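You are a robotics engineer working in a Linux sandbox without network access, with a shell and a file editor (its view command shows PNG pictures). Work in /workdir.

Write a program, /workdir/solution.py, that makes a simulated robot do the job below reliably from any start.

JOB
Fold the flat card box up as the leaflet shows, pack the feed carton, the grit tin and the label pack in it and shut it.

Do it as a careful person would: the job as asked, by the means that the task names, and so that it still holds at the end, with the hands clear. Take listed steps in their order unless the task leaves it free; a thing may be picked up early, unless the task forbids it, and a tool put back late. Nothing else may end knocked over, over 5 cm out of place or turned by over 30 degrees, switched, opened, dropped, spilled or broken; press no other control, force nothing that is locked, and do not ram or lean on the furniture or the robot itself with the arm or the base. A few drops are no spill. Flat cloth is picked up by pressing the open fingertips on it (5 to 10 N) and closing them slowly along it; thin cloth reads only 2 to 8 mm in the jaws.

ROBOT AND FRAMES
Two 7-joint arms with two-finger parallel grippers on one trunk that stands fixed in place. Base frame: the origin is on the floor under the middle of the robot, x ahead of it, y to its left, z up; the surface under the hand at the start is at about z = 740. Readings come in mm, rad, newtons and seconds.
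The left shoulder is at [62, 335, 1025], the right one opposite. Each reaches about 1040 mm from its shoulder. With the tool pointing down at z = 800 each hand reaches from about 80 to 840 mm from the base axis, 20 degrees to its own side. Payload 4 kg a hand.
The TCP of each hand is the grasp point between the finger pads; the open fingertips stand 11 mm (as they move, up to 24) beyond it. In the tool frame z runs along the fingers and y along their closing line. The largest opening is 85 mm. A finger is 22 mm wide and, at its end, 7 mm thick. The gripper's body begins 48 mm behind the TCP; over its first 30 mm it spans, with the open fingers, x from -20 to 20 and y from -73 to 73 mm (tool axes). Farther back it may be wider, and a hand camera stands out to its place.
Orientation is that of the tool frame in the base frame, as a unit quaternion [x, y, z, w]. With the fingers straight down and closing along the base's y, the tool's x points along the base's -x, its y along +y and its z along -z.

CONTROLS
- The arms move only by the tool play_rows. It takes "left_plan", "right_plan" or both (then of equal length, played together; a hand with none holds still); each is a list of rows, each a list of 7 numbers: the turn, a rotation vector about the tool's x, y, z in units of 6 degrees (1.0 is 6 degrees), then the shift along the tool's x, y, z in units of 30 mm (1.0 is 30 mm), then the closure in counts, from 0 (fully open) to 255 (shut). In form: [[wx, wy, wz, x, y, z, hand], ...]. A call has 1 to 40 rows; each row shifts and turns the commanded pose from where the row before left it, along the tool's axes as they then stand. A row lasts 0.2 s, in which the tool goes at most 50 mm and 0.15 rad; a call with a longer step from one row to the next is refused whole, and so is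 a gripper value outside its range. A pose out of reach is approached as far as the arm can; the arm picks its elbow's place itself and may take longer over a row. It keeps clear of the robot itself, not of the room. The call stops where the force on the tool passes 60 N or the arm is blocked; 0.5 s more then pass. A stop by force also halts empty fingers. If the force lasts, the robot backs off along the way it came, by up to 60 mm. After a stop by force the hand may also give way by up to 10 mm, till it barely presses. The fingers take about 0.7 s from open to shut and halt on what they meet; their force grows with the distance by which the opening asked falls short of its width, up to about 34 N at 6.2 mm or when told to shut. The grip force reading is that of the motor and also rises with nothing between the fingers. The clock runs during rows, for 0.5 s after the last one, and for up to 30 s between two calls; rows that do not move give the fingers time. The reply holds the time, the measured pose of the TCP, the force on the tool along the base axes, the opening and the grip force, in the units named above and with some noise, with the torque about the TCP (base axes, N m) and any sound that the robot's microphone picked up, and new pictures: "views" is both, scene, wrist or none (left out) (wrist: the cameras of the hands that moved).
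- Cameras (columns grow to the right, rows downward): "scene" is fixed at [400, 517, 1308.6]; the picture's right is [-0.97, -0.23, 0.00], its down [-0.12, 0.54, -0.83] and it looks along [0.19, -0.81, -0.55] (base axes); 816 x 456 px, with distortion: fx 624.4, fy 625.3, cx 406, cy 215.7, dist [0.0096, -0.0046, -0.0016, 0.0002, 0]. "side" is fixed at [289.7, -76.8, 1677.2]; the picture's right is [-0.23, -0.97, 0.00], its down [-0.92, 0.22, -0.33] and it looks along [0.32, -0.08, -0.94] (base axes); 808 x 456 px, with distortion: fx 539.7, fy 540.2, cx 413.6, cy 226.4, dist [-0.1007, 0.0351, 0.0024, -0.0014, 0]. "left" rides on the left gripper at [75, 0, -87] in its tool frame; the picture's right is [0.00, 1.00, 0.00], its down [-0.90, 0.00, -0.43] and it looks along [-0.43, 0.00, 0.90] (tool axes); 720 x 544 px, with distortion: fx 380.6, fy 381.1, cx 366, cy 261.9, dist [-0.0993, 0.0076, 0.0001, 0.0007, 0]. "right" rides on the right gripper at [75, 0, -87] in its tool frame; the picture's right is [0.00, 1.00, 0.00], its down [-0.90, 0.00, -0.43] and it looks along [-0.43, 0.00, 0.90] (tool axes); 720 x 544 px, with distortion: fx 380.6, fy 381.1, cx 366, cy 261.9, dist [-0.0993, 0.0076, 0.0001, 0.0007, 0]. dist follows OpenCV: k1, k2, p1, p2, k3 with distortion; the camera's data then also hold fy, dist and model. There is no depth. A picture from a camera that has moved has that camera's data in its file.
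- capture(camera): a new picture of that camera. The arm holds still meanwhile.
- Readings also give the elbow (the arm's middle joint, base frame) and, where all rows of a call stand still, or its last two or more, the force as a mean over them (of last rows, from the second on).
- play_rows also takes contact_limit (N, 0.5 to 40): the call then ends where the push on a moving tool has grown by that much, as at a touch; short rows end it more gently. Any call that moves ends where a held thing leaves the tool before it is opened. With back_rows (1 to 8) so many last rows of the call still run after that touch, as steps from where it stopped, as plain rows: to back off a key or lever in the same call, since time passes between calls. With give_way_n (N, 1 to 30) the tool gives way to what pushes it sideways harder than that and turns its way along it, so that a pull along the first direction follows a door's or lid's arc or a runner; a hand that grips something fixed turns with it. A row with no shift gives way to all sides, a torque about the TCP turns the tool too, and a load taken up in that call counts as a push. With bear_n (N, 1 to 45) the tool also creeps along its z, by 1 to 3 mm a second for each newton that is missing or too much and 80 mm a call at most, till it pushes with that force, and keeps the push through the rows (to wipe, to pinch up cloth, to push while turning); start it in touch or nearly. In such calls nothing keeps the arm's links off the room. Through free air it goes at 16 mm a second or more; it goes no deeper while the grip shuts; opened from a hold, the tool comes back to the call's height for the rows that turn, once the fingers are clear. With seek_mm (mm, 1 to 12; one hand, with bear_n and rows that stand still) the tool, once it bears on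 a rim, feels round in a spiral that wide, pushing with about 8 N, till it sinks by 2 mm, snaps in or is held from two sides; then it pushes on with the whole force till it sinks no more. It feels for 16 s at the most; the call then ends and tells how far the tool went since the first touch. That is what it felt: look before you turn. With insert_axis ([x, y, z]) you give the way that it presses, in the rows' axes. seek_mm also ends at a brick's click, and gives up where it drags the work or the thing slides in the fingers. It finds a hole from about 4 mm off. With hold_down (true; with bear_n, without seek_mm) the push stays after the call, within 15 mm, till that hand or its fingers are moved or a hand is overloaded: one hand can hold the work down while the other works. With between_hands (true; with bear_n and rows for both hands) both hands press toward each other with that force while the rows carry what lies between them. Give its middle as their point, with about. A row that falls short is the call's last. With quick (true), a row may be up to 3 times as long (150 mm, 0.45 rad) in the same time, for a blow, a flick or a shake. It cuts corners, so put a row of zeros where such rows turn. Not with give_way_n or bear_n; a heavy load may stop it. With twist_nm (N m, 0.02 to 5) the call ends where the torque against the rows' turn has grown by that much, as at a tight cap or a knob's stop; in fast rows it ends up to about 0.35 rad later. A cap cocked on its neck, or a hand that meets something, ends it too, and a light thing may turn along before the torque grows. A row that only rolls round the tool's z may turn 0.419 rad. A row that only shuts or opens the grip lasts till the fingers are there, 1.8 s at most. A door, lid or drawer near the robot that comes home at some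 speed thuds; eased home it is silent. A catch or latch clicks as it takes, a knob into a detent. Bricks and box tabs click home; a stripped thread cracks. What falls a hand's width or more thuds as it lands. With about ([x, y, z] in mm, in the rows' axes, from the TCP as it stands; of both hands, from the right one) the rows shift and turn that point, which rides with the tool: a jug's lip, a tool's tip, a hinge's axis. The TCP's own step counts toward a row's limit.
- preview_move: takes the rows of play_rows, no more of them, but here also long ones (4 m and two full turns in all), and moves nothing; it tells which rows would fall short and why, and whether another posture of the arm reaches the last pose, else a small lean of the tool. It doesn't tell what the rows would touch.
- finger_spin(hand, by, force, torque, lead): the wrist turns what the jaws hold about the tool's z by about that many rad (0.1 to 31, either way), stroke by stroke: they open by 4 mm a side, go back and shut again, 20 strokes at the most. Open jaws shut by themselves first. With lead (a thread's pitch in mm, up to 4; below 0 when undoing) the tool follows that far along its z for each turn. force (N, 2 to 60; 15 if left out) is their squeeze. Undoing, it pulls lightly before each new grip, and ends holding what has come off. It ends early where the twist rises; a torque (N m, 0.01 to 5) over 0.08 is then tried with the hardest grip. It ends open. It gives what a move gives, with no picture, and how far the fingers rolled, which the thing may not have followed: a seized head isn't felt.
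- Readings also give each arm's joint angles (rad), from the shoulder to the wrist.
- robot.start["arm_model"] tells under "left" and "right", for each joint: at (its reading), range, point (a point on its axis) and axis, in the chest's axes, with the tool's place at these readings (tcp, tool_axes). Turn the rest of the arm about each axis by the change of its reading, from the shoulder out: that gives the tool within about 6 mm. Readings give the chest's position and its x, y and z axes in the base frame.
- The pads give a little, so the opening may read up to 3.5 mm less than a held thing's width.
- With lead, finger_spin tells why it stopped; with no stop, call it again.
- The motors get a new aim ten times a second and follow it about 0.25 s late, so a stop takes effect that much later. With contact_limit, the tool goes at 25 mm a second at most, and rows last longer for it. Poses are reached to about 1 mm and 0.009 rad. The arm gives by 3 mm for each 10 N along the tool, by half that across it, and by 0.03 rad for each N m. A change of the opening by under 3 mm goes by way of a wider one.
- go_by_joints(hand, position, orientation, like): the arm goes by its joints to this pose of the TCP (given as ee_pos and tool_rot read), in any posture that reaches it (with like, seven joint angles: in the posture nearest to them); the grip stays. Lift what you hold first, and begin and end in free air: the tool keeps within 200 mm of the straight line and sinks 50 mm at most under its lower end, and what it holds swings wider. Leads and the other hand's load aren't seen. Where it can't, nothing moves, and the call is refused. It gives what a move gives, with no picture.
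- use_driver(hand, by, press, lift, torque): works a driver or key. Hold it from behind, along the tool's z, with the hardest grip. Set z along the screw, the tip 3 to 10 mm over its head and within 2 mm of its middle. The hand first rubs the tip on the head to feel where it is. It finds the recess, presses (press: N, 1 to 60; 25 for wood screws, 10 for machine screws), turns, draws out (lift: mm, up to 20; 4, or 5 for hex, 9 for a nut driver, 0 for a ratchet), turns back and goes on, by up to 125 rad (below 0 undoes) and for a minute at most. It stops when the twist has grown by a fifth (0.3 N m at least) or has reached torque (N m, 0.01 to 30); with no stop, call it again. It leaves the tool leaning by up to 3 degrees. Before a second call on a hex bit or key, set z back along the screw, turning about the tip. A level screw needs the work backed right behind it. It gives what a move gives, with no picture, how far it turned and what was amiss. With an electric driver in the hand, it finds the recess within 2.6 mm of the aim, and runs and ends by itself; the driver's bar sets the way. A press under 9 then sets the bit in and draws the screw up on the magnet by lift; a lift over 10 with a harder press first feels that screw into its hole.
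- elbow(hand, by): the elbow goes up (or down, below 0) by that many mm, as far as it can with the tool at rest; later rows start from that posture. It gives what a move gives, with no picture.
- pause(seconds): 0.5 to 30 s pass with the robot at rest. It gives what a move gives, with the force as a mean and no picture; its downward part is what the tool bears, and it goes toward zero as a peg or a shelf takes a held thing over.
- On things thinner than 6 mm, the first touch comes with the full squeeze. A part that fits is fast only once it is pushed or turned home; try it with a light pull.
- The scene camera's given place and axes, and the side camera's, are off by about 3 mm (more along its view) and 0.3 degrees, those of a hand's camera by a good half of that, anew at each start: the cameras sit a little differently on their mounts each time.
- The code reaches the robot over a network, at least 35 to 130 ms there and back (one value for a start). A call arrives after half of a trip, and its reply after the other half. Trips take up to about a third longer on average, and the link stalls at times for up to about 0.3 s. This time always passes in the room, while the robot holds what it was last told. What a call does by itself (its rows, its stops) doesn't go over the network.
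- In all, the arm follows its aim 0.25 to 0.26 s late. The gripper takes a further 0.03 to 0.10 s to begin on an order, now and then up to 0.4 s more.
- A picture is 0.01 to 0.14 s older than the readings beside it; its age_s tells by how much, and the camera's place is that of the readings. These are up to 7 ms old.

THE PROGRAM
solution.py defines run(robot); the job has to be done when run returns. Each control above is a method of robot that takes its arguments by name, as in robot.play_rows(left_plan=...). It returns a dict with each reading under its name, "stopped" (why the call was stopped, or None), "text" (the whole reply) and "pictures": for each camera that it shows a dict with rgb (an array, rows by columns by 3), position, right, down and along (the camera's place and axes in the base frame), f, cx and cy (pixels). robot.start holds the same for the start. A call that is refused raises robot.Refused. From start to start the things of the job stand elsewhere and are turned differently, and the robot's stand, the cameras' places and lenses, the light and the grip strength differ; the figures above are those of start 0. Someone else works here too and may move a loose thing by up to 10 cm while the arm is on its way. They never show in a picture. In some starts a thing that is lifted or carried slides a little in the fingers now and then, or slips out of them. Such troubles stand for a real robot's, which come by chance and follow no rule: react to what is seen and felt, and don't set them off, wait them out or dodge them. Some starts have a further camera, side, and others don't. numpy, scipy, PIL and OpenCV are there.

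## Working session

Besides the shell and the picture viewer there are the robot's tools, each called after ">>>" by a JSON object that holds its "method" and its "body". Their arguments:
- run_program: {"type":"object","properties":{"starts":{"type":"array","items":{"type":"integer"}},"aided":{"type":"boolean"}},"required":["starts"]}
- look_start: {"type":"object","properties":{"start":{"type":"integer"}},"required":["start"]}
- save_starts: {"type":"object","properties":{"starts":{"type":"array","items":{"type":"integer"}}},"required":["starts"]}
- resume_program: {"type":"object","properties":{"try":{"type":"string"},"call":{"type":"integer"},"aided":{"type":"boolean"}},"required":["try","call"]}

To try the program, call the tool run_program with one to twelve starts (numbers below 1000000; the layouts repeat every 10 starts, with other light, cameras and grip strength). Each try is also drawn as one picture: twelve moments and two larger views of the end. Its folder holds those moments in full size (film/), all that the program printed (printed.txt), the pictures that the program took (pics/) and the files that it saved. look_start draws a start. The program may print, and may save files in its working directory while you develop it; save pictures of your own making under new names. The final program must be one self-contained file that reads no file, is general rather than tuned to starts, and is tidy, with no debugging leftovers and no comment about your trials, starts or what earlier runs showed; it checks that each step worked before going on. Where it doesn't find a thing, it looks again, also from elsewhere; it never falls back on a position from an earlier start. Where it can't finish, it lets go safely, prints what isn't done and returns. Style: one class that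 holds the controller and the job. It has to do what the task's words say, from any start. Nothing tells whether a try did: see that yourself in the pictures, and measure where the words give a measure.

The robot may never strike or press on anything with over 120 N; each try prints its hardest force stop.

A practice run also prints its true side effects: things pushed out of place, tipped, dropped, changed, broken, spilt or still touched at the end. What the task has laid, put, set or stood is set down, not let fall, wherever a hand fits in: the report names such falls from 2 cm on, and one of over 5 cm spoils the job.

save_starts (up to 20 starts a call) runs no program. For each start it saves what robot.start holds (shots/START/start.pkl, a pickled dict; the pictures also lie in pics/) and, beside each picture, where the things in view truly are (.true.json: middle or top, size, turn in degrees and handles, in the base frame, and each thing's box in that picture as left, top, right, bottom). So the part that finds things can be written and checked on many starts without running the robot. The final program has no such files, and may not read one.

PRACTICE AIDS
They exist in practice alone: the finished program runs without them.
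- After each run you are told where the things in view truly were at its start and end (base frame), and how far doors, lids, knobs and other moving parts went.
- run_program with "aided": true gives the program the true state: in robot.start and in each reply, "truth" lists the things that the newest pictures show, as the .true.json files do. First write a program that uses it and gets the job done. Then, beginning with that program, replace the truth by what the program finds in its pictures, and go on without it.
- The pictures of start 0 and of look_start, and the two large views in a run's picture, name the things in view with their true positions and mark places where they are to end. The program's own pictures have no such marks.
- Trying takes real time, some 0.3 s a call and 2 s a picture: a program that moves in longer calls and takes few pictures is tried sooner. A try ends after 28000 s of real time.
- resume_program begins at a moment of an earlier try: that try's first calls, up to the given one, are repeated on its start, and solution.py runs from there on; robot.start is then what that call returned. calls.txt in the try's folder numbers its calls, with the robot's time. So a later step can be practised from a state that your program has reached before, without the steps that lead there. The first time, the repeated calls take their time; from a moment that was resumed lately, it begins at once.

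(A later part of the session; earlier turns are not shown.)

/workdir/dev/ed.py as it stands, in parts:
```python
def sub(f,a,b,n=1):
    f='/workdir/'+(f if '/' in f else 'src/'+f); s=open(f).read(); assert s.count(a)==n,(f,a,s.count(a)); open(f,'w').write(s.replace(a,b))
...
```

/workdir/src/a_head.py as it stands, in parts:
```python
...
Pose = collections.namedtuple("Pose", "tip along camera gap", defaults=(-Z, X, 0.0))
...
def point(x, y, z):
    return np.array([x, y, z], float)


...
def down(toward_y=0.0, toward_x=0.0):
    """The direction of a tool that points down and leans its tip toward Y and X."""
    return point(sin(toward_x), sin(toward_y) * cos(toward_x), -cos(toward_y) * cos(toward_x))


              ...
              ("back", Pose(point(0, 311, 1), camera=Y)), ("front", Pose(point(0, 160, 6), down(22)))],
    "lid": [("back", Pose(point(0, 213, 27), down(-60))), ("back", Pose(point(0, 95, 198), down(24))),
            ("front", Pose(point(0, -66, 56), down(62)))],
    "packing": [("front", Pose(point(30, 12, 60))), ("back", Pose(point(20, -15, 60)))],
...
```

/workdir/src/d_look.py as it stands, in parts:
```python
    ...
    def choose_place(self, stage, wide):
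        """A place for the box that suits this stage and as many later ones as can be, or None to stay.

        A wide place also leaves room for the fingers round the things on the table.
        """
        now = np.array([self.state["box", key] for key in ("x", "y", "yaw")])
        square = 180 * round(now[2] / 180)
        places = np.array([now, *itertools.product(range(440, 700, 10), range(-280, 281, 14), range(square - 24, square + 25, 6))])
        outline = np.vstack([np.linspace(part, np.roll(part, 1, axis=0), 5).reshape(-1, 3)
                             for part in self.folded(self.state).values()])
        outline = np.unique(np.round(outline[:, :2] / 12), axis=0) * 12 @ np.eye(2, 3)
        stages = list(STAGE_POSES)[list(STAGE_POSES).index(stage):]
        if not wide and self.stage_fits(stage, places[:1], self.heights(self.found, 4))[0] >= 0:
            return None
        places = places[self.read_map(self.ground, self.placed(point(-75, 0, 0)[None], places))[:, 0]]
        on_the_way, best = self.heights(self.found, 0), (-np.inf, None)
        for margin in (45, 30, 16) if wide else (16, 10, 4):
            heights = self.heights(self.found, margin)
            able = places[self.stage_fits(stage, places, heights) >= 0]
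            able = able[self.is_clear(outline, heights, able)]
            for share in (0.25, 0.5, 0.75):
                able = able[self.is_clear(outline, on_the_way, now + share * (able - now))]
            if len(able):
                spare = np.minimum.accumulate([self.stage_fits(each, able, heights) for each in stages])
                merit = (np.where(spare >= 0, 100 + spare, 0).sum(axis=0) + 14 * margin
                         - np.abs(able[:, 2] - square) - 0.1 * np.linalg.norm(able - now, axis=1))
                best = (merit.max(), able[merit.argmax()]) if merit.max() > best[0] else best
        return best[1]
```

```bash
cd /workdir && cat src/e_fold.py
```

```text
    # ------------------------------------------------------------------ ways to work card

    def make_room(self, stage, wide=False):
        """Slides the box by its near side to where the stage can be done."""
        for _ in range(1 if wide else 3):
            place = self.choose_place(stage, wide)
            if place is None:
                return
            pose = Pose(point(-82, 0, 27), down(), Y, 34)
            hand = max(HANDS, key=lambda each: min(self.spare_reach(each, pose), self.spare_reach(each, pose, place[None])[0]))
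            self.let_go()
            self.park(*HANDS)
            self.look(hand)
            self.slide_box(hand, pose._replace(camera=Y if hand == self.back else -Y), place)
            self.look(hand)
            self.park(*HANDS)

    def slide_box(self, hand, pose, place):
        """Grips the box at a pose and slides it toward a place (x, y, yaw), with the other hand out of the way."""
        keys, other = [("box", key) for key in ("x", "y", "yaw")], OTHER[hand]
        there = {**self.state, **dict(zip(keys, place))}
        start, goal, aside = self.to_base(pose), self.to_base(pose._replace(gap=0), there), self.to_base(self.lookout(other), there)
        if (aside[0] - self.aim[other][0]) @ Y * SHOULDERS[other][1] > 0:
            self.follow(other, [aside])
        self.travel(hand, shifted(pose, 40 * Z))
        self.move(hand, pose, step=15)
        self.set_gap(hand, 0)
        try:
            self.follow(hand, [goal], step=14, carrying=True)
        finally:
            short = np.linalg.norm(goal[0] - self.measured(hand)[0]) / max(np.linalg.norm(goal[0] - start[0]), 20)
            self.state.update({key: there[key] + short * (self.state[key] - there[key]) for key in keys})
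            self.set_gap(hand, pose.gap)

    @staticmethod
    def face_at(spot, out, along, camera):
        """The pose of shut fingers whose narrow side, turned away from out, has its end at the spot."""
        return Pose(spot + 11 * np.sign(camera @ out) * tool_axes(along, camera)[:, 0], along, camera)

    def lift_edge(self, hand, crease, out, width, along, camera, clear=0):
        """Raises a flat panel: the fingers press against its edge and carry it up by friction."""
        lean = turn(np.cross(Z, out), 1.8)
        edge = (crease + width * out) * [1, 1, 0]

        def at(spot):
            return self.face_at(spot, out, lean @ along, lean @ camera)

        self.travel(hand, at(edge + (6 + clear) * out + 22 * Z))
        if self.move(hand, at(edge + (6 + clear) * out + 6 * Z), contact_limit=8):
            raise Setback("something lies in the way")
        aim = edge + 5 * out + 0.5 * Z
        self.move(hand, at(edge + 6 * out + 4 * Z), at(aim), step=15)
        while self.force(hand)[2] < 2.5 and aim[2] > -4:
            aim = aim - 1.5 * Z
            self.move(hand, at(aim))
        for slack in (5, 0, 0, 0, 0):
            push, offset = self.force(hand) @ out, (self.here(hand).tip - at(edge).tip) @ out
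            if push > 13.5 or offset < -6:
                break
            aim = aim - out * min(14, 0.9 * (15 - push) + slack)
            self.move(hand, at(aim), step=4)
        offset = (self.here(hand).tip - at(edge).tip) @ out
        preload = offset - (aim - edge) @ out
        arc = [edge + (offset - width + (width - preload) * cos(a)) * out + (width - 0.4 * preload) * sin(a) * Z
               for a in (0, 1, 2, 3.5, 5, 7, 9, 12, *range(15, 56, 4))]
        self.move(hand, *map(at, arc), step=10)
        self.move(hand, at(edge + (6 + clear / 2) * out + arc[-1][2] * Z), step=10)

    def raise_panel(self, hand, panel, *how):
        """Lifts a panel's edge, unless it is seen to stand high enough for the fingers to get behind it."""
        self.look(hand, panel)
        if self.state[panel] < 40:
            self.lift_edge(hand, *how)
            self.state[panel] = 25

    def overbend(self, hand, crease, out, width, along, camera, start, top, dwell=0):
        """Pushes a raised panel over past its angle, since card springs back, and eases it back."""
        def at(angle, away=0):
            if angle <= 90:
                spot = crease + ((width - 3) * cos(angle) + 1.5 * sin(angle) + away) * out
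                spot[2] = max(3, crease[2] + width * sin(angle) - 12)
            else:
                spot = crease + (width - 10) * (cos(angle) * out + sin(angle) * Z) + 1.5 * (sin(angle) * out - cos(angle) * Z)
            return self.face_at(spot, out, along, camera)

        self.travel(hand, shifted(at(start, 10), 30 * Z), 80)
        self.move(hand, at(start, 10), *map(at, np.arange(start + 20, top, 10)), at(top), at(top), step=20)
        if dwell:
            self.note(self.robot.pause(seconds=dwell))
        self.move(hand, *map(at, np.arange(top, 49, -6)), at(50, 10), step=20)

    @staticmethod
    def jaws_at(outer, gap, lean):
        """The pose of jaws that close in the Y-Z plane, by the tip of the finger toward -Y."""
        return Pose(np.array(outer, float) + gap / 2 * ray(lean), down(lean), X, gap)

    @staticmethod
    def jaws_between(outer, inner):
        """The pose of jaws whose fingertips are at two points of a Y-Z plane."""
        span = np.array(inner, float) - outer
        return Pose(outer + span / 2, point(0, span[2], -span[1]), X, np.linalg.norm(span))

    # ------------------------------------------------------------------ folding

    def hold_floor(self, hand):
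        end = 1 if hand == self.back else -1
        if not self.holder or self.holder[0] != hand:
            self.let_go()
            self.park(*HANDS)
            self.look(hand)
            self.hold(hand, point(0, 45 * end, CARD), -45 * end, 38)

    def fold_side(self, name):
        side, out = name + " side", X if name == "far" else -X
        if name == "far":
            self.make_room("far side")
        ends = {self.front: 1, self.back: -1}
        hand = max(ends, key=lambda each: min(40, self.spare_reach(each, Pose(147 * out + 45 * ends[each] * Y, down(10 * ends[each])))))
        end, along = ends[hand], down(10 * ends[hand])
        self.hold_floor(OTHER[hand])
        self.raise_panel(hand, side, 81.5 * out + point(0, 45 * end, 1.5), out, 48.5, along, X)
        if self.state[side] < 79:
            self.overbend(hand, 81.5 * out + point(0, -10 * end, 1.5), out, 48.5, along, X,
                          max(0, self.state[side] - 25), 150, 20)
            self.state[side] = 86
            self.look(hand, side)
        if self.state[side] < 79:
            raise Setback(f"it stands at {self.state[side]:.0f} degrees only")

    def fold_ear(self, name, place):
        """Wraps an ear round the end of its side: one finger stays on the side, one sweeps the ear."""
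        ear, sign, end = f"{name} {place} ear", 1 if name == "far" else -1, 1 if place == "back" else -1
        self.make_room(place + " ears")
        if place == "front":
            hand, top = self.front, 150
            self.hold_floor(self.back)
        else:
            hand, top = self.back, 170
            self.hold_front_wall(45, 15)
        self.look(hand)

        def at(angle, gap=None, away=0):
            gap = gap or np.interp(angle, [60, 90, 135, 150, 170], [66, 54, 31, 22, 10])
            slope, half = 84 + 5 * angle / 170, angle / 2
            up, inward = point(sign * cos(slope), 0, sin(slope)), point(-sign * sin(slope), 0, cos(slope))
            middle = inward * cos(half) - end * Y * sin(half)
            radius = (gap / 2 - 1.5 * sin(half)) / cos(half) if angle < 165 else 36
            corner = point(81.5 * sign, 68.5 * end, 1.5) + 16 * up
            return Pose(corner + middle * (radius * sin(half) - 1.5 * cos(half) - 11 - away), -up, -sign * middle, gap)

        sweep = [angle for angle in (*range(0, 151, 15), 160, 170) if angle <= top]
        start, leave = at(0, away=20), at(75, away=6)._replace(gap=68)
        self.travel(hand, shifted(start, -53 * start.along))
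        self.move(hand, start, step=20)
        if self.move(hand, *map(at, sweep[:7]), contact_limit=7):
            self.move(hand, start, start, start, step=15)
            raise Setback("it catches on the wall")
        self.move(hand, *map(at, sweep[7:]), *[at(top)] * 5, step=20)
        self.move(hand, *map(at, sweep[:4:-1]), leave, shifted(leave, -63 * leave.along), step=20)
        self.state[ear] = 0.6 * (top - 13)
        self.look(hand, ear)
        if self.state[ear] < 50:
            raise Setback("it still sticks out")

    def fold_inner_wall(self):
        hand, crease = self.front, point(0, -127, 1.5)
        self.make_room("front wall")
        self.hold_floor(self.back)
        self.raise_panel(hand, "inner wall", crease, -Y, 46.5, -Z, -Y)
        self.overbend(hand, crease + 1.5 * Z, -Y, 46.5, -Z, -Y, 0, 160)
        self.state.update({"wall top": 6, "inner wall": 74})
        self.look(hand, "inner wall")
        if self.state["wall top"] + self.state["inner wall"] < 50:
            raise Setback("it lies too flat")

    def fold_front_wall(self):
        """Stands the front wall up, rolls the inner wall over the ears and locks its tabs."""
        hand = self.front
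        self.make_room("front wall")
        self.hold_floor(self.back)
        self.look(hand, "front wall")
        if self.state["front wall"] < 14:
            self.lift_edge(hand, point(0, -71.5, 1.5), -Y, 57, -Z, -Y, clear=25)
            self.state["front wall"] = 25
            self.look(hand, "front wall")
        if self.state["front wall"] < 14:
            raise Setback("it lies too flat")
        if self.state["front wall"] < 80 or self.clicks < 2:
            self.clicks = 0
            self.roll_over(hand)
            for pinch in (8, 7.5, 8.6):
                self.press_tabs(hand, pinch)
                if self.clicks >= 2:
                    break
                self.pinch_low(hand)
            self.move(hand, *[self.here(hand)._replace(gap=35)] * 3, shifted(self.here(hand), 70 * Z)._replace(gap=35))
        self.state.update(DOUBLE_WALL if self.clicks >= 2 else {"front wall": 52, "wall top": 35, "inner wall": 76})
        self.look(hand, "front wall")
        if self.state["front wall"] < 80 or self.clicks < 2:
            raise Setback("its tabs haven't clicked home")
        self.state.update(DOUBLE_WALL)
        self.locked = set(DOUBLE_WALL)

    def roll_over(self, hand):
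        """One finger stands the front wall up; the other then draws the inner wall down against it."""
        self.travel(hand, self.jaws_at((0, -160, 50), 85, 52))
        rising = [(0, -71.5 - 29 * cos(a) - 1.5 * sin(a) + a / 22.5, 1.5 + 29 * sin(a) - 1.5 * cos(a)) for a in (35, 50, 65, 80, 90)]
        self.move(hand, *[self.jaws_at(spot, 85, 52) for spot in ((0, -135, 14), (0, -118, 12))], step=30)
        self.move(hand, *[self.jaws_at(spot, 85, 52) for spot in rising], step=5)
        rolling = [self.jaws_at((0, -69, 29), gap, 52) for gap in (75, 65, 58)]
        rolling += [self.jaws_between(point(0, -69, 28), point(0, -66.5 + 29 * cos(a) + 1.5 * sin(a), 57 - 29 * sin(a) + 1.5 * cos(a)))
                    for a in (-15, 0, *range(10, 71, 10))]
        self.move(hand, *[pose for pose in rolling for _ in range(2)], step=15)
        self.move(hand, *[self.jaws_at((0, -74, 28), gap, 0) for gap in (14, 14, 8, 8, 8)])

    def pinch_low(self, hand):
        """Pinches the foot of the inner wall against the front wall."""
        self.move(hand, *[self.jaws_at((0, y, z), gap, 0) for y, z, gap in ((-76, 32, 22), (-74, 32, 30), (-74, 24, 34), (-74, 12, 34))], step=15)
        self.move(hand, *[self.jaws_at((0, -73.5, 15.4 - gap / 10), gap, 0) for gap in (28, 24, 20, 16, 12, 8, 0) for _ in range(3)])
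        self.move(hand, *[self.jaws_at((0, -74, z), 14, 0) for z in (15.4, 15.4, 15.4, 22)])

    def press_tabs(self, hand, pinch):
        """With the double wall between the jaws, leans the hand over till its palm bears on the wall's top."""
        def at(height, tilt=55, gap=14, y=-67.0):
            return Pose(point(0.2 * (tilt - 55) + 11 * cos(tilt), y, height + 11 * sin(tilt)), down(0, tilt), X, gap)

        self.move(hand, *[at(20, tilt) for tilt in (15, 30, 45, 55)], at(14))
        self.set_gap(hand, pinch)
        for height in (11, 7, 3, *range(0, -16, -2)):
            self.move(hand, at(height, gap=pinch, y=-67.5))
            if self.force(hand)[2] > 48 or self.clicks >= 2:
                break
        self.set_gap(hand, 20)
        self.move(hand, at(22, y=-68.3, gap=20), step=10)

    def hold_front_wall(self, lean, force):
        if self.holder != (self.front, force):
            self.let_go()
            self.park(*HANDS)
            self.look(self.front)
            self.hold(self.front, point(0, -64.5, WALL_TOP), lean, force)

    def hold_lid(self):
        self.make_room("wings")
        if self.holder != (self.front, 38):
            self.let_go()
            self.park(*HANDS)
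            self.look(self.front)
            self.hold(self.front, point(0, 160, CARD), 22, 38)

    def fold_wing(self, name):
        wing, out, hand = name + " wing", X if name == "far" else -X, self.back
        self.hold_lid()
        crease = 77 * out + point(0, 210, 1.5)
        self.raise_panel(hand, wing, crease, out, 41, down(-10), X)
        self.overbend(hand, crease, out, 41, down(-10), X, np.clip(self.state[wing] - 25, 0, 50), 165, 3)
        self.state[wing] = 96
        self.look(hand, wing)
        if self.state[wing] < 88:
            raise Setback(f"it stands at {self.state[wing]:.0f} degrees only")

    def fold_flap(self):
        hand, crease = self.back, point(0, 253.5, 1.5)
        self.hold_lid()
        self.raise_panel(hand, "flap", crease, Y, 41, -Z, Y)
        self.overbend(hand, crease, Y, 41, -Z, Y, 0, 116)
        self.state["flap"] = 58
        self.look(hand, "flap")
        if self.state["flap"] < 40:
            raise Setback(f"it stands at {self.state['flap']:.0f} degrees only")
```

```bash
cd /workdir && cat src/f_pack.py src/g_shut.py src/h_job.py
```

```text
    # ------------------------------------------------------------------ packing

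    @staticmethod
    def gripping(foot, heading, pitch, roll, gap):
        """The pose of jaws round a thing that lies along a heading, as low as their lean allows."""
        along = down(roll, pitch) @ np.array([heading, np.cross(Z, heading), Z])
        return Pose(foot + (1.5 + 11 * abs(sin(pitch)) + (gap / 2 + 7) * abs(sin(roll))) * Z, along, heading, gap)

    def taking(self, thing, grasp, slack):
        """The pose round a thing where it lies, with the jaws so much wider than it."""
        (origin, axes), (foot, turned) = self.frame(), self.frame(thing)
        heading = turn(Z, grasp.spin) @ turned[:, 0]
        return self.gripping((foot - origin) @ axes, heading @ axes, grasp.pitch, grasp.roll, self.size(thing)[1] + slack)

    def putting(self, thing, grasp, slack):
        """The pose round a thing where it is let go in the box."""
        (x, y), width = SPOTS[thing], self.size(thing)[1]
        return self.gripping(point(x, max(y, FINGER_ROOM + width / 2), CARD), X, grasp.pitch, grasp.roll / 2, width + slack)

    def choose_grasp(self, thing):
        """The most upright grasp that has room at the thing and reaches both the thing and the box."""
        is_round = thing == "grit tin"
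        grasps = itertools.product(HANDS, range(0, 360, 15 if is_round else 180),
                                   range(-20, 31, 5), [0] if is_round else range(-20, 21, 4))
        options, heights = [], {margin: self.heights(["box", *self.found - {thing}], margin) for margin in (2, 8)}
        for grasp in itertools.starmap(Grasp, grasps):
            take, put = self.taking(thing, grasp, SLACK), self.putting(thing, grasp, 0)
            spare = min(self.spare_reach(grasp.hand, shifted(pose, lift * Z)) for pose in (take, put) for lift in (0, CARRY))
            if take.camera[0] > -0.5 and spare > -8:
                across = abs(self.state[thing, "y"] - SHOULDERS[grasp.hand][1])
                awkward = abs(grasp.pitch) + 3 * abs(grasp.roll) - 15 * take.camera[0] + across / 20
                options += [(awkward - min(spare, 15) - 3 * margin, margin, grasp) for margin in heights]
        for _, margin, grasp in sorted(options):
            if self.is_clear(gripper_points(self.taking(thing, grasp, SLACK)) + 2 * Z, heights[margin]):
                return grasp
        return None

    def hover(self, thing):
        """Brings a hand over a thing, following it where it has been moved, and gives the grasp."""
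        just_found = False
        for _ in range(5):
            grasp = self.choose_grasp(thing)
            if not grasp:
                self.make_room("packing", wide=True)
            else:
                take = self.taking(thing, grasp, SLACK)
                self.park(OTHER[grasp.hand])
                view = self.view_from(grasp.hand, shifted(take, -80 * take.along), 130)
                if self.locate(thing, [view], 140) or just_found:
                    seen, just_found = self.taking(thing, grasp, SLACK), False
                    if np.linalg.norm(seen.tip - take.tip) < 12 and seen.camera @ take.camera > cos(12):
                        return grasp
                    continue
            self.find(thing)
            just_found = True
        raise Setback("no hand gets round it")

    def pick_up(self, thing, grasp):
        hand, width = grasp.hand, self.size(thing)[1]
        take = self.taking(thing, grasp, SLACK)
        self.move(hand, shifted(take, -28 * take.along))
        if self.move(hand, take, contact_limit=5):
            if self.here(hand).tip[2] > take.tip[2] + 6:
                raise Setback("the fingers came down on something")
            self.state[thing, "z"] += self.here(hand).tip[2] - take.tip[2] + 2
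        self.move(hand, *[self.taking(thing, grasp, 4)] * 2)
        self.set_gap(hand, width - 7)
        if not width - 5 < self.reading[hand + "_finger_gap"] < width + 6:
            raise Setback("the jaws haven't got it")

    def set_down(self, thing, grasp):
        """Carries the held thing over its spot, allows for how it sits in the jaws, and lowers it till it touches."""
        hand, (origin, axes) = grasp.hand, self.frame()
        take, put = self.taking(thing, grasp, -7), self.putting(thing, grasp, -7)
        grip = put.tip[2] - CARD
        self.move(hand, shifted(take, CARRY * Z), shifted(take, CARRY * Z + (put.tip - take.tip) * [0.3, 0.3, 0]), step=25, carrying=True)
        target = put
        for _ in range(3):
            self.move(hand, shifted(target, CARRY * Z), step=25, carrying=True)
            held, heading = origin + axes @ (self.here(hand).tip - grip * Z), axes @ put.camera
            target = shifted(put, -self.seat(thing, self.view(hand), held, heading) @ axes)
            self.move(hand, shifted(target, CARRY * Z), shifted(target, 26 * Z), step=20, carrying=True)
            self.move(hand, shifted(target, -8 * Z), contact_limit=3, carrying=True)
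            if self.here(hand).tip[2] < target.tip[2] + 11:
                break
        self.place_model(thing, origin + axes @ (put.tip - grip * Z), axes @ put.camera)
        rest = shifted(self.here(hand), 0.5 * Z)._replace(gap=self.size(thing)[1] + 10)
        self.move(hand, rest, rest, rest, shifted(rest, -28 * rest.along), step=15)

    def seat(self, thing, view, foot, heading):
        """How far the held thing sits from where it should in the jaws, as far as a view shows."""
        best, offset = 0.5, np.zeros(3)
        for slip in (0, -9, 9, -18, 18):
            self.place_model(thing, foot + slip * heading, heading)
            quality = self.fit(thing, [view], spans=(24, 12, 6, 3))
            if quality > best + 0.05:
                best, offset = quality, self.frame(thing)[0] - foot
        return offset

    def place_model(self, thing, foot, heading):
        values = *(foot - self.state["table"] * Z), np.degrees(np.arctan2(heading[1], heading[0]))
        self.state.update(zip(((thing, key) for key in ("x", "y", "z", "yaw")), values))

    def push_to_spot(self, thing, grasp):
        """Pushes a thing from where it was let go toward the front wall, with the narrow side of shut fingers."""
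        (x, y), half = SPOTS[thing], self.size(thing)[1] / 2
        options = [(hand, Pose(point(x, y + half + 12, CARD + 7), down(0, pitch), Y if hand == self.back else -Y))
                   for pitch in (0, 10, 20) for hand in (grasp.hand, OTHER[grasp.hand])]
        hand, end = max(options, key=lambda option: min(self.spare_reach(*option), 10))
        start = shifted(end, (FINGER_ROOM + half - y + 8) * Y)
        self.park(OTHER[hand])
        self.travel(hand, shifted(start, -25 * start.along), 70)
        self.move(hand, start, end, contact_limit=6)
        self.move(hand, shifted(self.here(hand), 5 * Y), shifted(start, -60 * start.along), step=20)

    def lies_inside(self, thing):
        """Looks whether a thing lies in the box, near its spot and clear of the flap's way."""
        self.park(*HANDS)
        view, before = self.look(self.back if SPOTS[thing][1] < 0 else self.front), dict(self.state)
        origin, axes = self.frame()
        self.place_model(thing, origin + CARD * Z, axes[:, 0])
        if not self.locate(thing, [view], 85):
            self.state = before
            return False
        self.found.discard(thing)
        corners = (self.solids(thing, as_seen=False)[0] - origin) @ axes
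        return (np.abs(corners[:, 0]).max() < 75.5 and corners[:, 1].min() > -58
                and np.linalg.norm(corners.mean(axis=0)[:2] - SPOTS[thing]) < 12)

    def pack(self, thing):
        self.let_go()
        if self.lies_inside(thing):
            return
        grasp = self.hover(thing)
        self.pick_up(thing, grasp)
        self.handled.add(thing)
        try:
            self.set_down(thing, grasp)
        except Setback:
            if self.reading[grasp.hand + "_finger_gap"] > self.size(thing)[1] - 5:
                self.move(grasp.hand, shifted(self.here(grasp.hand), -self.here(grasp.hand).tip[2] * Z), contact_limit=3)
            self.state[thing, "z"] = 0
            raise
        if SPOTS[thing][1] - self.size(thing)[1] / 2 < FINGER_ROOM:
            self.push_to_spot(thing, grasp)
        if not self.lies_inside(thing):
            raise Setback("it doesn't lie at its spot")

    # ------------------------------------------------------------------ shutting

    def raise_lid(self):
        """Swings lid and back wall up by the flap, so that they stay high enough to reach under."""
        hand = self.back
        self.make_room("lid")
        self.hold_front_wall(62, 20)
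        self.look(hand, "back wall", "flap")
        start, flap = self.state["back wall"], self.state["flap"]

        def at(wall, bend, distance=19, gap=0):
            spot, normal = on_lid(wall, 0, distance, bend)
            return Pose(spot - CARD / 2 * normal, -ray(wall + bend), X, gap)

        self.travel(hand, at(start, flap, 90, 30), 150)
        self.move(hand, at(start, flap, 19, 30), step=25)
        self.set_gap(hand, 0)
        self.move(hand, *[shifted(at(wall, flap - wall / 3), ray(wall)) for wall in np.linspace(start + 5, 80, 10)], step=20)
        self.note(self.robot.pause(seconds=10))
        self.move(hand, *[at(wall, flap - wall / 3 + 0.3 * (80 - wall)) for wall in (70, 60, 45)], step=20)
        self.set_gap(hand, 30)
        self.move(hand, at(45, flap - 5, 90, 30), step=20)
        self.state["back wall"] = 34
        self.look(hand, "back wall")
        if self.state["back wall"] < 24:
            raise Setback("it lies too flat")

    @staticmethod
    def leaning_on(spot, normal, lean):
        """The pose of shut fingers that touch a surface with that edge of their tips which is nearest to it."""
        return Pose(spot + 7 * np.tanh(4 * ray(lean) @ normal) * ray(lean), down(lean))

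    def swing_lid_over(self):
        """Pushes back wall and lid over from behind, and frees the front hand."""
        self.hold_front_wall(62, 20)
        self.travel(self.back, Pose(point(0, 280, 45), down(-60)), 200)
        self.state.update({"back wall": 50, "lid": 38})
        way = ((14, 0, 60), (25, 0, 64), (35, 0, 66), (45, 0, 66), (55, 0, 65), (65, 3, 62), (75, 10, 60),
               (82, 20, 55), (86, 32, 55), (88, 45, 55), (89, 56, 55))
        self.move(self.back, *[self.leaning_on(*on_lid(wall, lid, 92), -lean) for wall, lid, lean in way], step=15)
        self.holder = None
        self.move(self.front, self.here(self.front), Pose(point(0, -72, 64), down(62)), Pose(point(0, -100, 66), down(62)), step=12)
        self.move(self.back, self.leaning_on(*on_lid(90, 63, 92), -55), step=15)

    def tuck_flap(self):
        """Takes lid and flap between the jaws, bends the flap in, and leads it down behind the front wall."""
        def on_top(lid, from_edge=18):
            return on_lid(90, lid, 133 - from_edge)[0] + 3 * Y

        def astride(lid, flap, from_edge=18, down_flap=26):
            return self.jaws_between(on_lid(90, lid, down_flap, flap)[0] + 3 * Y, on_top(lid, from_edge))

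        def work(*poses):
            self.move(self.front, *[pose for pose in poses for _ in range(2)], step=8)

        first = shifted(astride(63, 45), -3 * Y)
        self.move(self.front, Pose(point(0, -115, 90), down(50)), Pose(point(0, -90, 150), down(15), X, first.gap))
        self.move(self.front, *[shifted(first, point(0, -5, 25))] * 2, first, step=15)
        self.move(self.back, *[Pose(point(0, y, z), down(-50)) for y, z in ((10, 125), (95, 100), (92, 40))])
        self.move(self.back, self.leaning_on(point(0, 71, 40), Y, -50), step=6)
        work(*[shifted(astride(63, flap), -3 * Y) for flap in (60, 72)], *[astride(63, flap) for flap in range(84, 121, 12)])
        work(astride(66, 122), astride(69, 122), astride(72, 120, 19, 24), astride(75, 114, 20, 21), astride(78, 106, 21, 18))
        work(*[self.jaws_between(point(0, y, z), on_top(78, 22)) for y, z in ((-70, 60), (-80, 56))])
        for lid in (81, 85, 88, 90.5):
            work(self.jaws_between(point(0, -80, 56 - 1.2 * (lid - 77)), on_top(lid, 24)))
            if lid < 90 and self.force(self.front)[2] > 7:
                raise Setback("the flap has come down on the front wall")
        clear = shifted(self.here(self.front), 3 * Z)._replace(gap=65)
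        self.move(self.front, clear, clear, clear, shifted(clear, 40 * Z), step=15)
        self.move(self.back, Pose(point(0, 100, 50), down(-45)), Pose(point(0, 130, 150), down(-45)))

    def shut_lid(self):
        self.swing_lid_over()
        self.tuck_flap()
        self.park(*HANDS)
        self.state.update({"back wall": 90, "lid": 90, "flap": 90})
        self.look(self.front, "back wall+lid", "lid")
        if self.state["back wall"] + self.state["lid"] < 168:
            self.state["flap"] = 58
            raise Setback("it has sprung open")

    # ------------------------------------------------------------------ the job

    def steps(self):
        """The job's steps in their order: what each does, its method and that method's arguments."""
        steps = [("finding the box and the things", self.survey)]
        steps += [(f"folding the {name} side", self.fold_side, name) for name in ("near", "far")]
        steps += [(f"folding the {name} front ear", self.fold_ear, name, "front") for name in ("near", "far")]
        steps += [("folding the inner wall", self.fold_inner_wall), ("locking the front wall", self.fold_front_wall)]
        steps += [(f"folding the {name} back ear", self.fold_ear, name, "back") for name in ("near", "far")]
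        steps += [(f"folding the {name} wing", self.fold_wing, name) for name in ("far", "near")]
        steps += [("folding the lid's flap", self.fold_flap)]
        steps += [(f"packing the {thing}", self.pack, thing) for thing in ITEMS]
        return steps + [("raising the lid", self.raise_lid), ("shutting the lid", self.shut_lid)]

    def attempt(self, name, method, *arguments):
        """Tries a step a few times, taking the hands away after each setback."""
        for retry in range(4):
            try:
                if retry and self.ground is not None:
                    self.review()
                method(*arguments)
                return True
            except (Setback, self.robot.Refused) as setback:
                print(f"Setback in {name}: {setback}")
                self.retreat()
        return False

    def run(self):
        steps = self.steps()
        while steps and self.attempt(*steps[0]):
            steps.pop(0)
        print("Not done: " + "; ".join(step[0] for step in steps) if steps else "The box is folded, packed and shut.")


def run(robot):
    BoxPacker(robot).run()
```

```bash
cd /workdir && cat dev/x_drop.py && cat dev/ed.py && cat build.py && cat dev/harness.py && cat dev/audit.py && ls runs | tail -30
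```

```text
import random
class Dropper(Spy):
    left=None
    def play_rows(s,**kw):
        key=[k for k in kw if k.endswith('_plan')][0]; rows=kw[key]
        if s.left is not None and 'contact_limit' not in kw:
            if s.left<len(rows):
                rows=rows[:s.left+2]; rows=[r if i<s.left else r[:6]+[max(0,r[6]-50)] for i,r in enumerate(rows)]
                n=len(rows); kw[key]=rows+[[0]*6+[rows[-1][6]]]*3; s.left=None
                r=Spy.__getattr__(s,'play_rows')(**kw)
                kw[key]=[[0]*6+[rows[-1][6]+50]]*3
                r=dict(Spy.__getattr__(s,'play_rows')(**kw)); r['stopped']='INDUCED: the held thing left the tool'; r['text']+=f"\nstopped in row {n}: the held thing left the tool"
                return r
            s.left-=len(rows)
        return Spy.__getattr__(s,'play_rows')(**kw)
class Dev2(Dev):
    def set_down(s,thing,grasp):
        s.dropped=getattr(s,'dropped',set())
        if thing not in s.dropped:
            s.dropped.add(thing); take,put=s.taking(thing,grasp,0),s.putting(thing,grasp,0)
            d=np.linalg.norm(take.tip-put.tip); spin=np.arccos(np.clip(take.camera@put.camera,-1,1))
            rows=3+int(.3*d/25)+1+int(max(.7*d/25,spin/.12))+1
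            s.robot.left=random.Random(int(s.robot.t*10)).randint(2,rows-1); s.robot.say('ARMED',thing,s.robot.left,rows)
        try: super().set_down(thing,grasp)
        except Setback:
            s.robot.left=None; s.peek('x'); t=s.robot.truth.get(thing); O,A=s.frame()
            print('  DROP',thing,t and ((np.array(t['centre'])-O)@A,(t['yaw']-s.state['box','yaw']+90)%180-90,t.get('tilt')))
            raise
        s.robot.left=None
    def attempt(s,name,method,*a):
        r=super().attempt(name,method,*a)
        if not r and name.startswith('packing'): print('FAILED',name); return True
        return r
def run(robot):
    d=Dev2(Dropper(robot))
    if STATE:
        name,dd=pickle.loads(zlib.decompress(base64.b64decode(STATE))); d.__dict__.update(dd); d.first=name
    d.run(); print('calls',d.robot.n,'t',d.robot.t)
def sub(f,a,b,n=1):
    f='/workdir/'+(f if '/' in f else 'src/'+f); s=open(f).read(); assert s.count(a)==n,(f,a,s.count(a)); open(f,'w').write(s.replace(a,b))
def between(f,a,b,new):
    f='/workdir/'+(f if '/' in f else 'src/'+f); s=open(f).read(); i=s.index(a); j=s.index(b,i+1) if b else len(s); open(f,'w').write(s[:i]+new+s[j:])
import sys,glob
# build.py [final] [state=path] [until=name] [extra=file]
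o=dict(a.split('=',1) if '=' in a else (a,1) for a in sys.argv[1:])
s=''.join(open(f).read() for f in sorted(glob.glob('/workdir/src/*.py')))
if 'final' not in o:
    s+=open('/workdir/dev/harness.py').read()+f"\nSTATE={open(o['state']).read() if 'state' in o else ''!r}\nUNTIL={o.get('until','')!r}\n"
    if 'extra' in o: s+=open(o['extra']).read()
open('/workdir/solution.py','w').write(s); compile(s,'solution.py','exec'); print(len(s.split('\n')),'lines')


# ---------------------------------------------------------------- DEV HARNESS
import pickle, base64, zlib, time, traceback
np.set_printoptions(precision=1, suppress=True, linewidth=220)
class Spy:
    def __init__(s, r): s._r=r; s.start=r.start; s.Refused=r.Refused; s.n=0; s.truth={}; s.log=open('log.txt','w'); s.take(r.start); s.t=0
    def take(s, r):
        for t in r.get('truth') or []: s.truth[t['name']]=t
    def __getattr__(s, k):
        f=getattr(s._r,k)
        def g(**kw):
            s.n+=1; r=f(**kw); s.take(r); s.t=r.get('t',s.t)
            for l in r['text'].split('\n'):
                if l and not l.startswith(('stops so far','t:','left_','right_','chest','left joints','right joints')) and k!='capture': s.say('   !',l[:160])
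            return r
        return g
    def say(s,*a): print(s.n,*a,file=s.log,flush=True)
PEEK=('set_down',)
class Dev(BoxPacker):
    def tname(s,p):
        p=p.replace('near','left' if s.mirror>0 else 'right').replace('far','right' if s.mirror>0 else 'left').replace('wing','lid wing')
        return 'flat card box '+('lid flap' if p=='flap' else p)
    def report(s,tag):
        T=s.robot.truth; S=s.state; out=''
        if 'flat card box' in T:
            t=T['flat card box']; e=(s.frame()[0]-t['centre'])@s.frame()[1]
            out+=f" err {e[0]:.1f} {e[1]:.1f} yaw {(S['box','yaw']-t['yaw']+180)%360-180:.1f}"
        for p in PANELS:
            t=T.get(s.tname(p),{}).get('now')
            if S[p]>3 or (t or 0)>3: out+=f" {''.join(w[0] for w in p.split())}{'l' if p=='flap' else ''}={S[p]:.0f}"+(f"/{t:.0f}" if t is not None else '')
        s.robot.say(tag,np.array([S['box',k] for k in ('x','y','yaw')]),out)
    def fit(s,*a,**k):
        s.q=super().fit(*a,**k); return s.q
    def find_box(s,v,*c):
        r=super().find_box(v,*c); s.report(f"look {v['hand'][0]} {c} {r} q{s.q:.2f}"); return r
    def locate(s,thing,*a,**k):
        s.q=-1; r=super().locate(thing,*a,**k); S=s.state; t=s.robot.truth.get(thing)
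        s.robot.say('locate',thing,r,f'q{s.q:.2f}',np.array([S[thing,k] for k in ('x','y','z','yaw','on edge')]),t and (t['centre'],t['yaw'],t.get('tilt')),(s.frame(thing)[0]-s.frame()[0])@s.frame()[1]); return r
    def follow(s,hand,goals,*a,**k):
        import sys
        f=sys._getframe(1)
        while f.f_code.co_name in ('move','follow','set_gap'): f=f.f_back
        try: return super().follow(hand,goals,*a,**k)
        finally:
            if goals:
                o=[h for h in HANDS if h!=hand][0]
                s.robot.say(f"  {f.f_code.co_name} {hand[0]} tip{s.here(hand).tip} d{(s.measured(hand)[0]-goals[-1][0])@s.frame()[1]} F{s.force(hand)} g{s.reading[hand+'_finger_gap']}"+(f" oF{s.force(o)}" if s.holder and s.holder[0]==o else ''))
                if f.f_code.co_name in PEEK and s.robot.truth: s.peek(f.f_code.co_name)
    def peek(s,who):
        old=s.robot.truth; s.robot.truth={}; s.robot.capture(camera='side' if 'side' in s.robot.start['pictures'] else 'scene'); T=s.robot.truth; s.robot.truth={**old,**T}; O,A=s.frame()
        out=''
        for p in (('front wall','wall top','inner wall') if 'wall' in who or who in('press_tabs','pinch_low') else ('back wall','lid','flap') if who in('raise_lid','swing_lid_over','tuck_flap','work') else ()):
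            out+=f" {p[0]}={T.get(s.tname(p),{}).get('now')}"
        for n in ['flat card box']+([] if out else list(ITEMS)):
            if n in T: out+=f" {n[:2]}{(np.array(T[n]['centre'])-O)@A} y{(T[n]['yaw']-s.state['box','yaw']+90)%180-90:.0f} t{T[n].get('tilt')}"
        s.robot.say('        truth',out)
    def choose_grasp(s,thing):
        g=super().choose_grasp(thing); s.robot.say('grasp',g); return g
    def seat(s,*a):
        o=super().seat(*a); s.robot.say('inhand',o@s.frame()[1]); return o
    def choose_place(s,stage,wide):
        p=super().choose_place(stage,wide)
        s.robot.say('place',stage,p); return p
    def attempt(s,name,method,*a):
        d={k:v for k,v in s.__dict__.items() if k not in('robot','reading')}
        open(f'state_{s.robot.n:04d}.txt','w').write(base64.b64encode(zlib.compress(pickle.dumps((name,d)))).decode())
        s.robot.say('=====',name,f'{s.robot.t:.0f}s')
        r=super().attempt(name,method,*a); s.report('end')
        if name.startswith('finding'): s.robot.say('cal',s.state['table'],[np.array([s.state[h,i]*(1 if i<3 else 10) for i in range(6)]) for h in HANDS]); cv2.imwrite('relief.png',np.dstack([s.ground*255,np.clip(s.heights(['box',*s.found],0)*3,0,255),s.relief]).astype(np.uint8))
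        return r
    def retreat(s):
        s.robot.say('RETREAT',traceback.format_exc()[-200:].split('\n')[-2]); print('  at call',s.robot.n); super().retreat()
    def steps(s):
        st=super().steps(); names=[x[0] for x in st]
        a=names.index(s.first) if getattr(s,'first',None) else 0
        b=[i for i,n in enumerate(names) if UNTIL and UNTIL in n]
        return st[a:b[0]+1 if b else None]
def run(robot):
    d=Dev(Spy(robot))
    if STATE:
        name,dd=pickle.loads(zlib.decompress(base64.b64decode(STATE))); dd['state']={**d.state,**dd['state']}; d.__dict__.update(dd); d.first=name
    t=time.process_time()
    w=time.time(); d.run(); print('calls',d.robot.n,'t',d.robot.t,'cpu',round(time.process_time()-t),'wall',round(time.time()-w))
import sys,glob,re,collections,numpy as np
for run in sorted(r for a in sys.argv[1:] for r in glob.glob(f'runs/{a}_start*')):
    L=open(run+'/log.txt').read().split('\n'); stage=''; notes=collections.OrderedDict(); fmax=(0,'')
    def add(k,v=None):
        notes.setdefault((stage,k),[]).append(v)
    for i,l in enumerate(L):
        if '=====' in l: stage=''.join(w[:4].capitalize() for w in l.split('===== ')[1].split()[:-1] if w not in('the','folding'))
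        m=re.search(r'short by ([\d.]+) mm',l)
        if m and float(m[1])>8: add(('arm' if 'other arm' in l else 'body' if 'would meet' in l else 'reach')+':'+next((k.split()[1] for k in L[i:i+6] if ' tip[' in k),''),int(float(m[1])))
        if 'heard' in l and 'click' not in l: add('heard',l.split('heard')[1][:30])
        m=re.match(r'\d+ look \w \(.*\) (\w+) q(\S+)',l)
        if m and (m[1]=='False' or float(m[2])<0.85): add('look',m[1][0]+m[2])
        m=re.match(r'\d+ place .*?\[(.*)\]',l)
        if m: add('place',re.sub(r'[ .]+',' ',m[1]).strip())
        m=re.match(r'\d+ +(\w+) \w tip.* F\[(.*?)\]',l)
        if m:
            f=np.linalg.norm(np.array(m[2].split(),float)); fmax=max(fmax,(round(f),m[1]))
            if m[1]=='travel' and f>4: add('travelF',round(f))
        if 'RETREAT' in l: add('SETBACK',l.split('Setback: ')[-1][:28])
    print(run[5:],fmax,'; '.join(f"{s} {k} {max(v) if isinstance(v[0],int) else ','.join(v)}" for (s,k),v in notes.items()))
055_start23
055_start24
055_start25
055_start26
055_start27
055_start28
055_start29
056_start21
056_start30
056_start31
056_start32
056_start33
056_start34
056_start35
056_start36
056_start37
056_start38
056_start39
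057_start40
057_start41
057_start42
057_start43
057_start44
057_start45
057_start46
057_start47
057_start48
057_start49
057_start50
057_start59
```

```bash
cd /workdir && python3 - <<'E'
exec(open('dev/ed.py').read())
sub('g_shut.py','Pose(point(0, 280, 45), down(-60)), 200)','Pose(point(0, 270, 62), down(-60)), 200)')
sub('a_head.py','''    "lid": [("back", Pose(point(0, 213, 27), down(-60))), ("back", Pose(point(0, 95, 198), down(24))),
            ("front", Pose(point(0, -66, 56), down(62)))],''','''    "lid": [("back", Pose(point(0, 270, 62), down(-60))), ("back", Pose(point(0, 213, 27), down(-60))),
            ("back", Pose(point(0, 95, 198), down(24))), ("front", Pose(point(0, -66, 56), down(62)))],''')
sub('d_look.py','''                best = (merit.max(), able[merit.argmax()]) if merit.max() > best[0] else best
        return best[1]''','''                best = (merit.max(), able[merit.argmax()]) if merit.max() > best[0] else best
        return None if best[1] is None or (np.abs(best[1] - now) < (5, 5, 2)).all() else best[1]''')
E
python3 build.py && cat dev/mock.py | head -60; grep -h "place " runs/057_start4[056]/log.txt | head -70
```

```text
1404 lines
exec(open('dev/tv.py').read())
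import sys
class Refused(Exception): pass
class Fake:
    Refused=Refused
    def __init__(s,i):
        s.start=pickle.load(open(f'shots/{i}/start.pkl','rb')); s.r={k:v for k,v in s.start.items() if k!='pictures'}; s.r.update(text='',stopped=None); s.i=i; s.t=0; s.n=0; s.low={}
        s.p={h:(np.array(s.r[h+'_ee_pos'],float),Rotation.from_quat(s.r[h+'_tool_rot']).as_matrix()) for h in HANDS}
    def out(s):
        s.n+=1
        for h in HANDS: s.r[h+'_ee_pos']=s.p[h][0]; s.r[h+'_tool_rot']=Rotation.from_matrix(s.p[h][1]).as_quat()
        return dict(s.r)
    def go_by_joints(s,hand,position,orientation,like):
        s.p[hand]=np.array(position),Rotation.from_quat(orientation).as_matrix(); s.t+=4; return s.out()
    def pause(s,seconds): s.t+=seconds; return s.out()
    def play_rows(s,**k):
        for h in HANDS:
            for row in k.get(h+'_plan',[]):
                p,R_=s.p[h]; d=np.array(row[3:6])*30; w=np.radians(np.array(row[:3])*6)
                assert np.linalg.norm(d)<=50 and np.linalg.norm(w)<=0.15
                s.p[h]=p+R_@d,R_@cv2.Rodrigues(w)[0]; s.r[h+'_finger_gap']=85.5-row[6]*0.335+(7 if s.b.holding else 0); s.t+=0.2
                wr=s.p[h][0]-310*s.p[h][1][:,2]; dist=np.linalg.norm(wr-SHOULDERS[h]); a=s.low.get(h,(999,0)); s.low[h]=(min(a[0],dist),max(a[1],dist))
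        s.t+=0.6; return s.out()
    def capture(s,camera):
        s.n+=1; return {'pictures':{camera:pic([f for f in sorted(glob.glob(f'runs/049_start{s.i}/pics/00[6-9]_*.png')) if camera in f][0])}}
class M(BoxPacker):
    holding=False
    def calibrate(s,v): s.park(*HANDS)
    def view(s,h): return super().view(h) if s.ground is None else None
    def fit(s,*a,**k): return super().fit(*a,**k) if s.ground is None else 0
    def locate(s,t,v,within=None):
        if s.ground is None: return super().locate(t,v,within)
        return within!=85 or t in s.inside and (s.state.update({(t,'x'):s.placed(point(*SPOTS[t],0)[None])[0,0],(t,'y'):s.placed(point(*SPOTS[t],0)[None])[0,1]}) or True)
    def find_box(s,v,*c): return True
    def bear(s,*a): pass
    def force(s,h): return np.array([0,0,5.])+(14*sys._getframe(1).f_locals['out'] if sys._getframe(1).f_code.co_name=='lift_edge' else 0)
    def press_tabs(s,*a): super().press_tabs(*a); s.clicks=2
    def pick_up(s,t,g):
        s.holding=True; print('     ',t,g,s.taking(t,g,0).tip); super().pick_up(t,g); s.holding=False; s.inside.add(t)
    def choose_place(s,st,w):
        t=time.time(); p=super().choose_place(st,w)
        if p is not None or s.stage_fits(st,np.array([[s.state['box',k] for k in ('x','y','yaw')]]),s.heights(s.found,4))[0]<0: print('      place',st,p,round(time.time()-t,1))
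        return p
    def attempt(s,name,*a):
        s.robot.low={}; r=super().attempt(name,*a)
        w={h:np.round(v).tolist() for h,v in s.robot.low.items() if v[0]<275 or v[1]>722}
        if w: print('  ',name,w)
        return r
for i in map(int,sys.argv[1:]):
    r=Fake(i); b=M(r); r.b=b; b.inside=set(); print('layout',i); b.run(); print('   calls',r.n,'t',round(r.t))
37 place far side [ 510. -280.  384.]
48 place far side None
70 place front ears None
78 place front ears None
86 place front wall [ 550. -168.  384.]
97 place front wall None
117 place front wall None
147 place back ears None
163 place back ears None
171 place wings None
194 place wings None
209 place wings None
276 place lid [ 440. -154.  348.]
285 place lid None
36 place far side None
51 place front ears None
59 place front ears None
67 place front wall [530. -70. 354.]
78 place front wall None
96 place front wall None
123 place back ears None
138 place back ears None
147 place wings None
171 place wings None
186 place wings None
271 place lid None
36 place far side [530.  56. 192.]
47 place far side None
69 place front ears None
77 place front ears None
85 place front wall None
98 place front wall None
126 place back ears None
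141 place back ears [520. -84. 192.]
152 place back ears None
165 place wings [520. -84. 192.]
175 place wings [520. -84. 192.]
183 place wings None
206 place wings [520. -84. 192.]
216 place wings [520. -84. 192.]
224 place wings [520. -84. 192.]
256 place wings None
325 place lid None
```

```bash
cd /workdir && timeout 500 python3 dev/mock.py 0 5 6 2>&1 | tail -50; python3 build.py extra=dev/x_drop.py
```

```text
layout 0
      place far side [ 510. -280.  384.] 0.3
   locking the front wall {'right': [260.0, 675.0]}
      place back ears [ 440. -182.  348.] 0.2
   folding the near back ear {'right': [267.0, 518.0]}
   folding the far back ear {'left': [375.0, 742.0]}
   folding the far wing {'right': [268.0, 449.0]}
      feed carton Grasp(hand='left', spin=0, pitch=0, roll=0) [151.8 271.8   1.5]
   packing the feed carton {'right': [268.0, 470.0]}
      grit tin Grasp(hand='right', spin=345, pitch=0, roll=0) [243.4 131.2   1.5]
   packing the grit tin {'right': [268.0, 705.0]}
      label pack Grasp(hand='right', spin=0, pitch=0, roll=0) [285.4 -25.1   1.5]
   packing the label pack {'right': [268.0, 679.0]}
   raising the lid {'right': [268.0, 369.0]}
   shutting the lid {'right': [268.0, 419.0]}
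The box is folded, packed and shut.
   calls 217 t 543
layout 5
      place front wall [520. -70. 360.] 0.3
   locking the front wall {'right': [275.0, 517.0]}
      feed carton Grasp(hand='left', spin=0, pitch=0, roll=0) [208.5 263.4   1.5]
      grit tin Grasp(hand='left', spin=0, pitch=5, roll=0) [220.  153.9   2.5]
      label pack Grasp(hand='right', spin=0, pitch=0, roll=0) [ 110.2 -187.5    1.5]
The box is folded, packed and shut.
   calls 210 t 524
layout 6
      place far side [530.  56. 192.] 0.4
   folding the far back ear {'right': [424.0, 743.0]}
      feed carton Grasp(hand='left', spin=0, pitch=0, roll=8) [287.6 -86.4   5. ]
      grit tin Grasp(hand='right', spin=15, pitch=20, roll=0) [249.3 181.4   5.3]
      label pack Grasp(hand='right', spin=0, pitch=0, roll=0) [138.6 323.1   1.5]
The box is folded, packed and shut.
   calls 210 t 524
1443 lines
```

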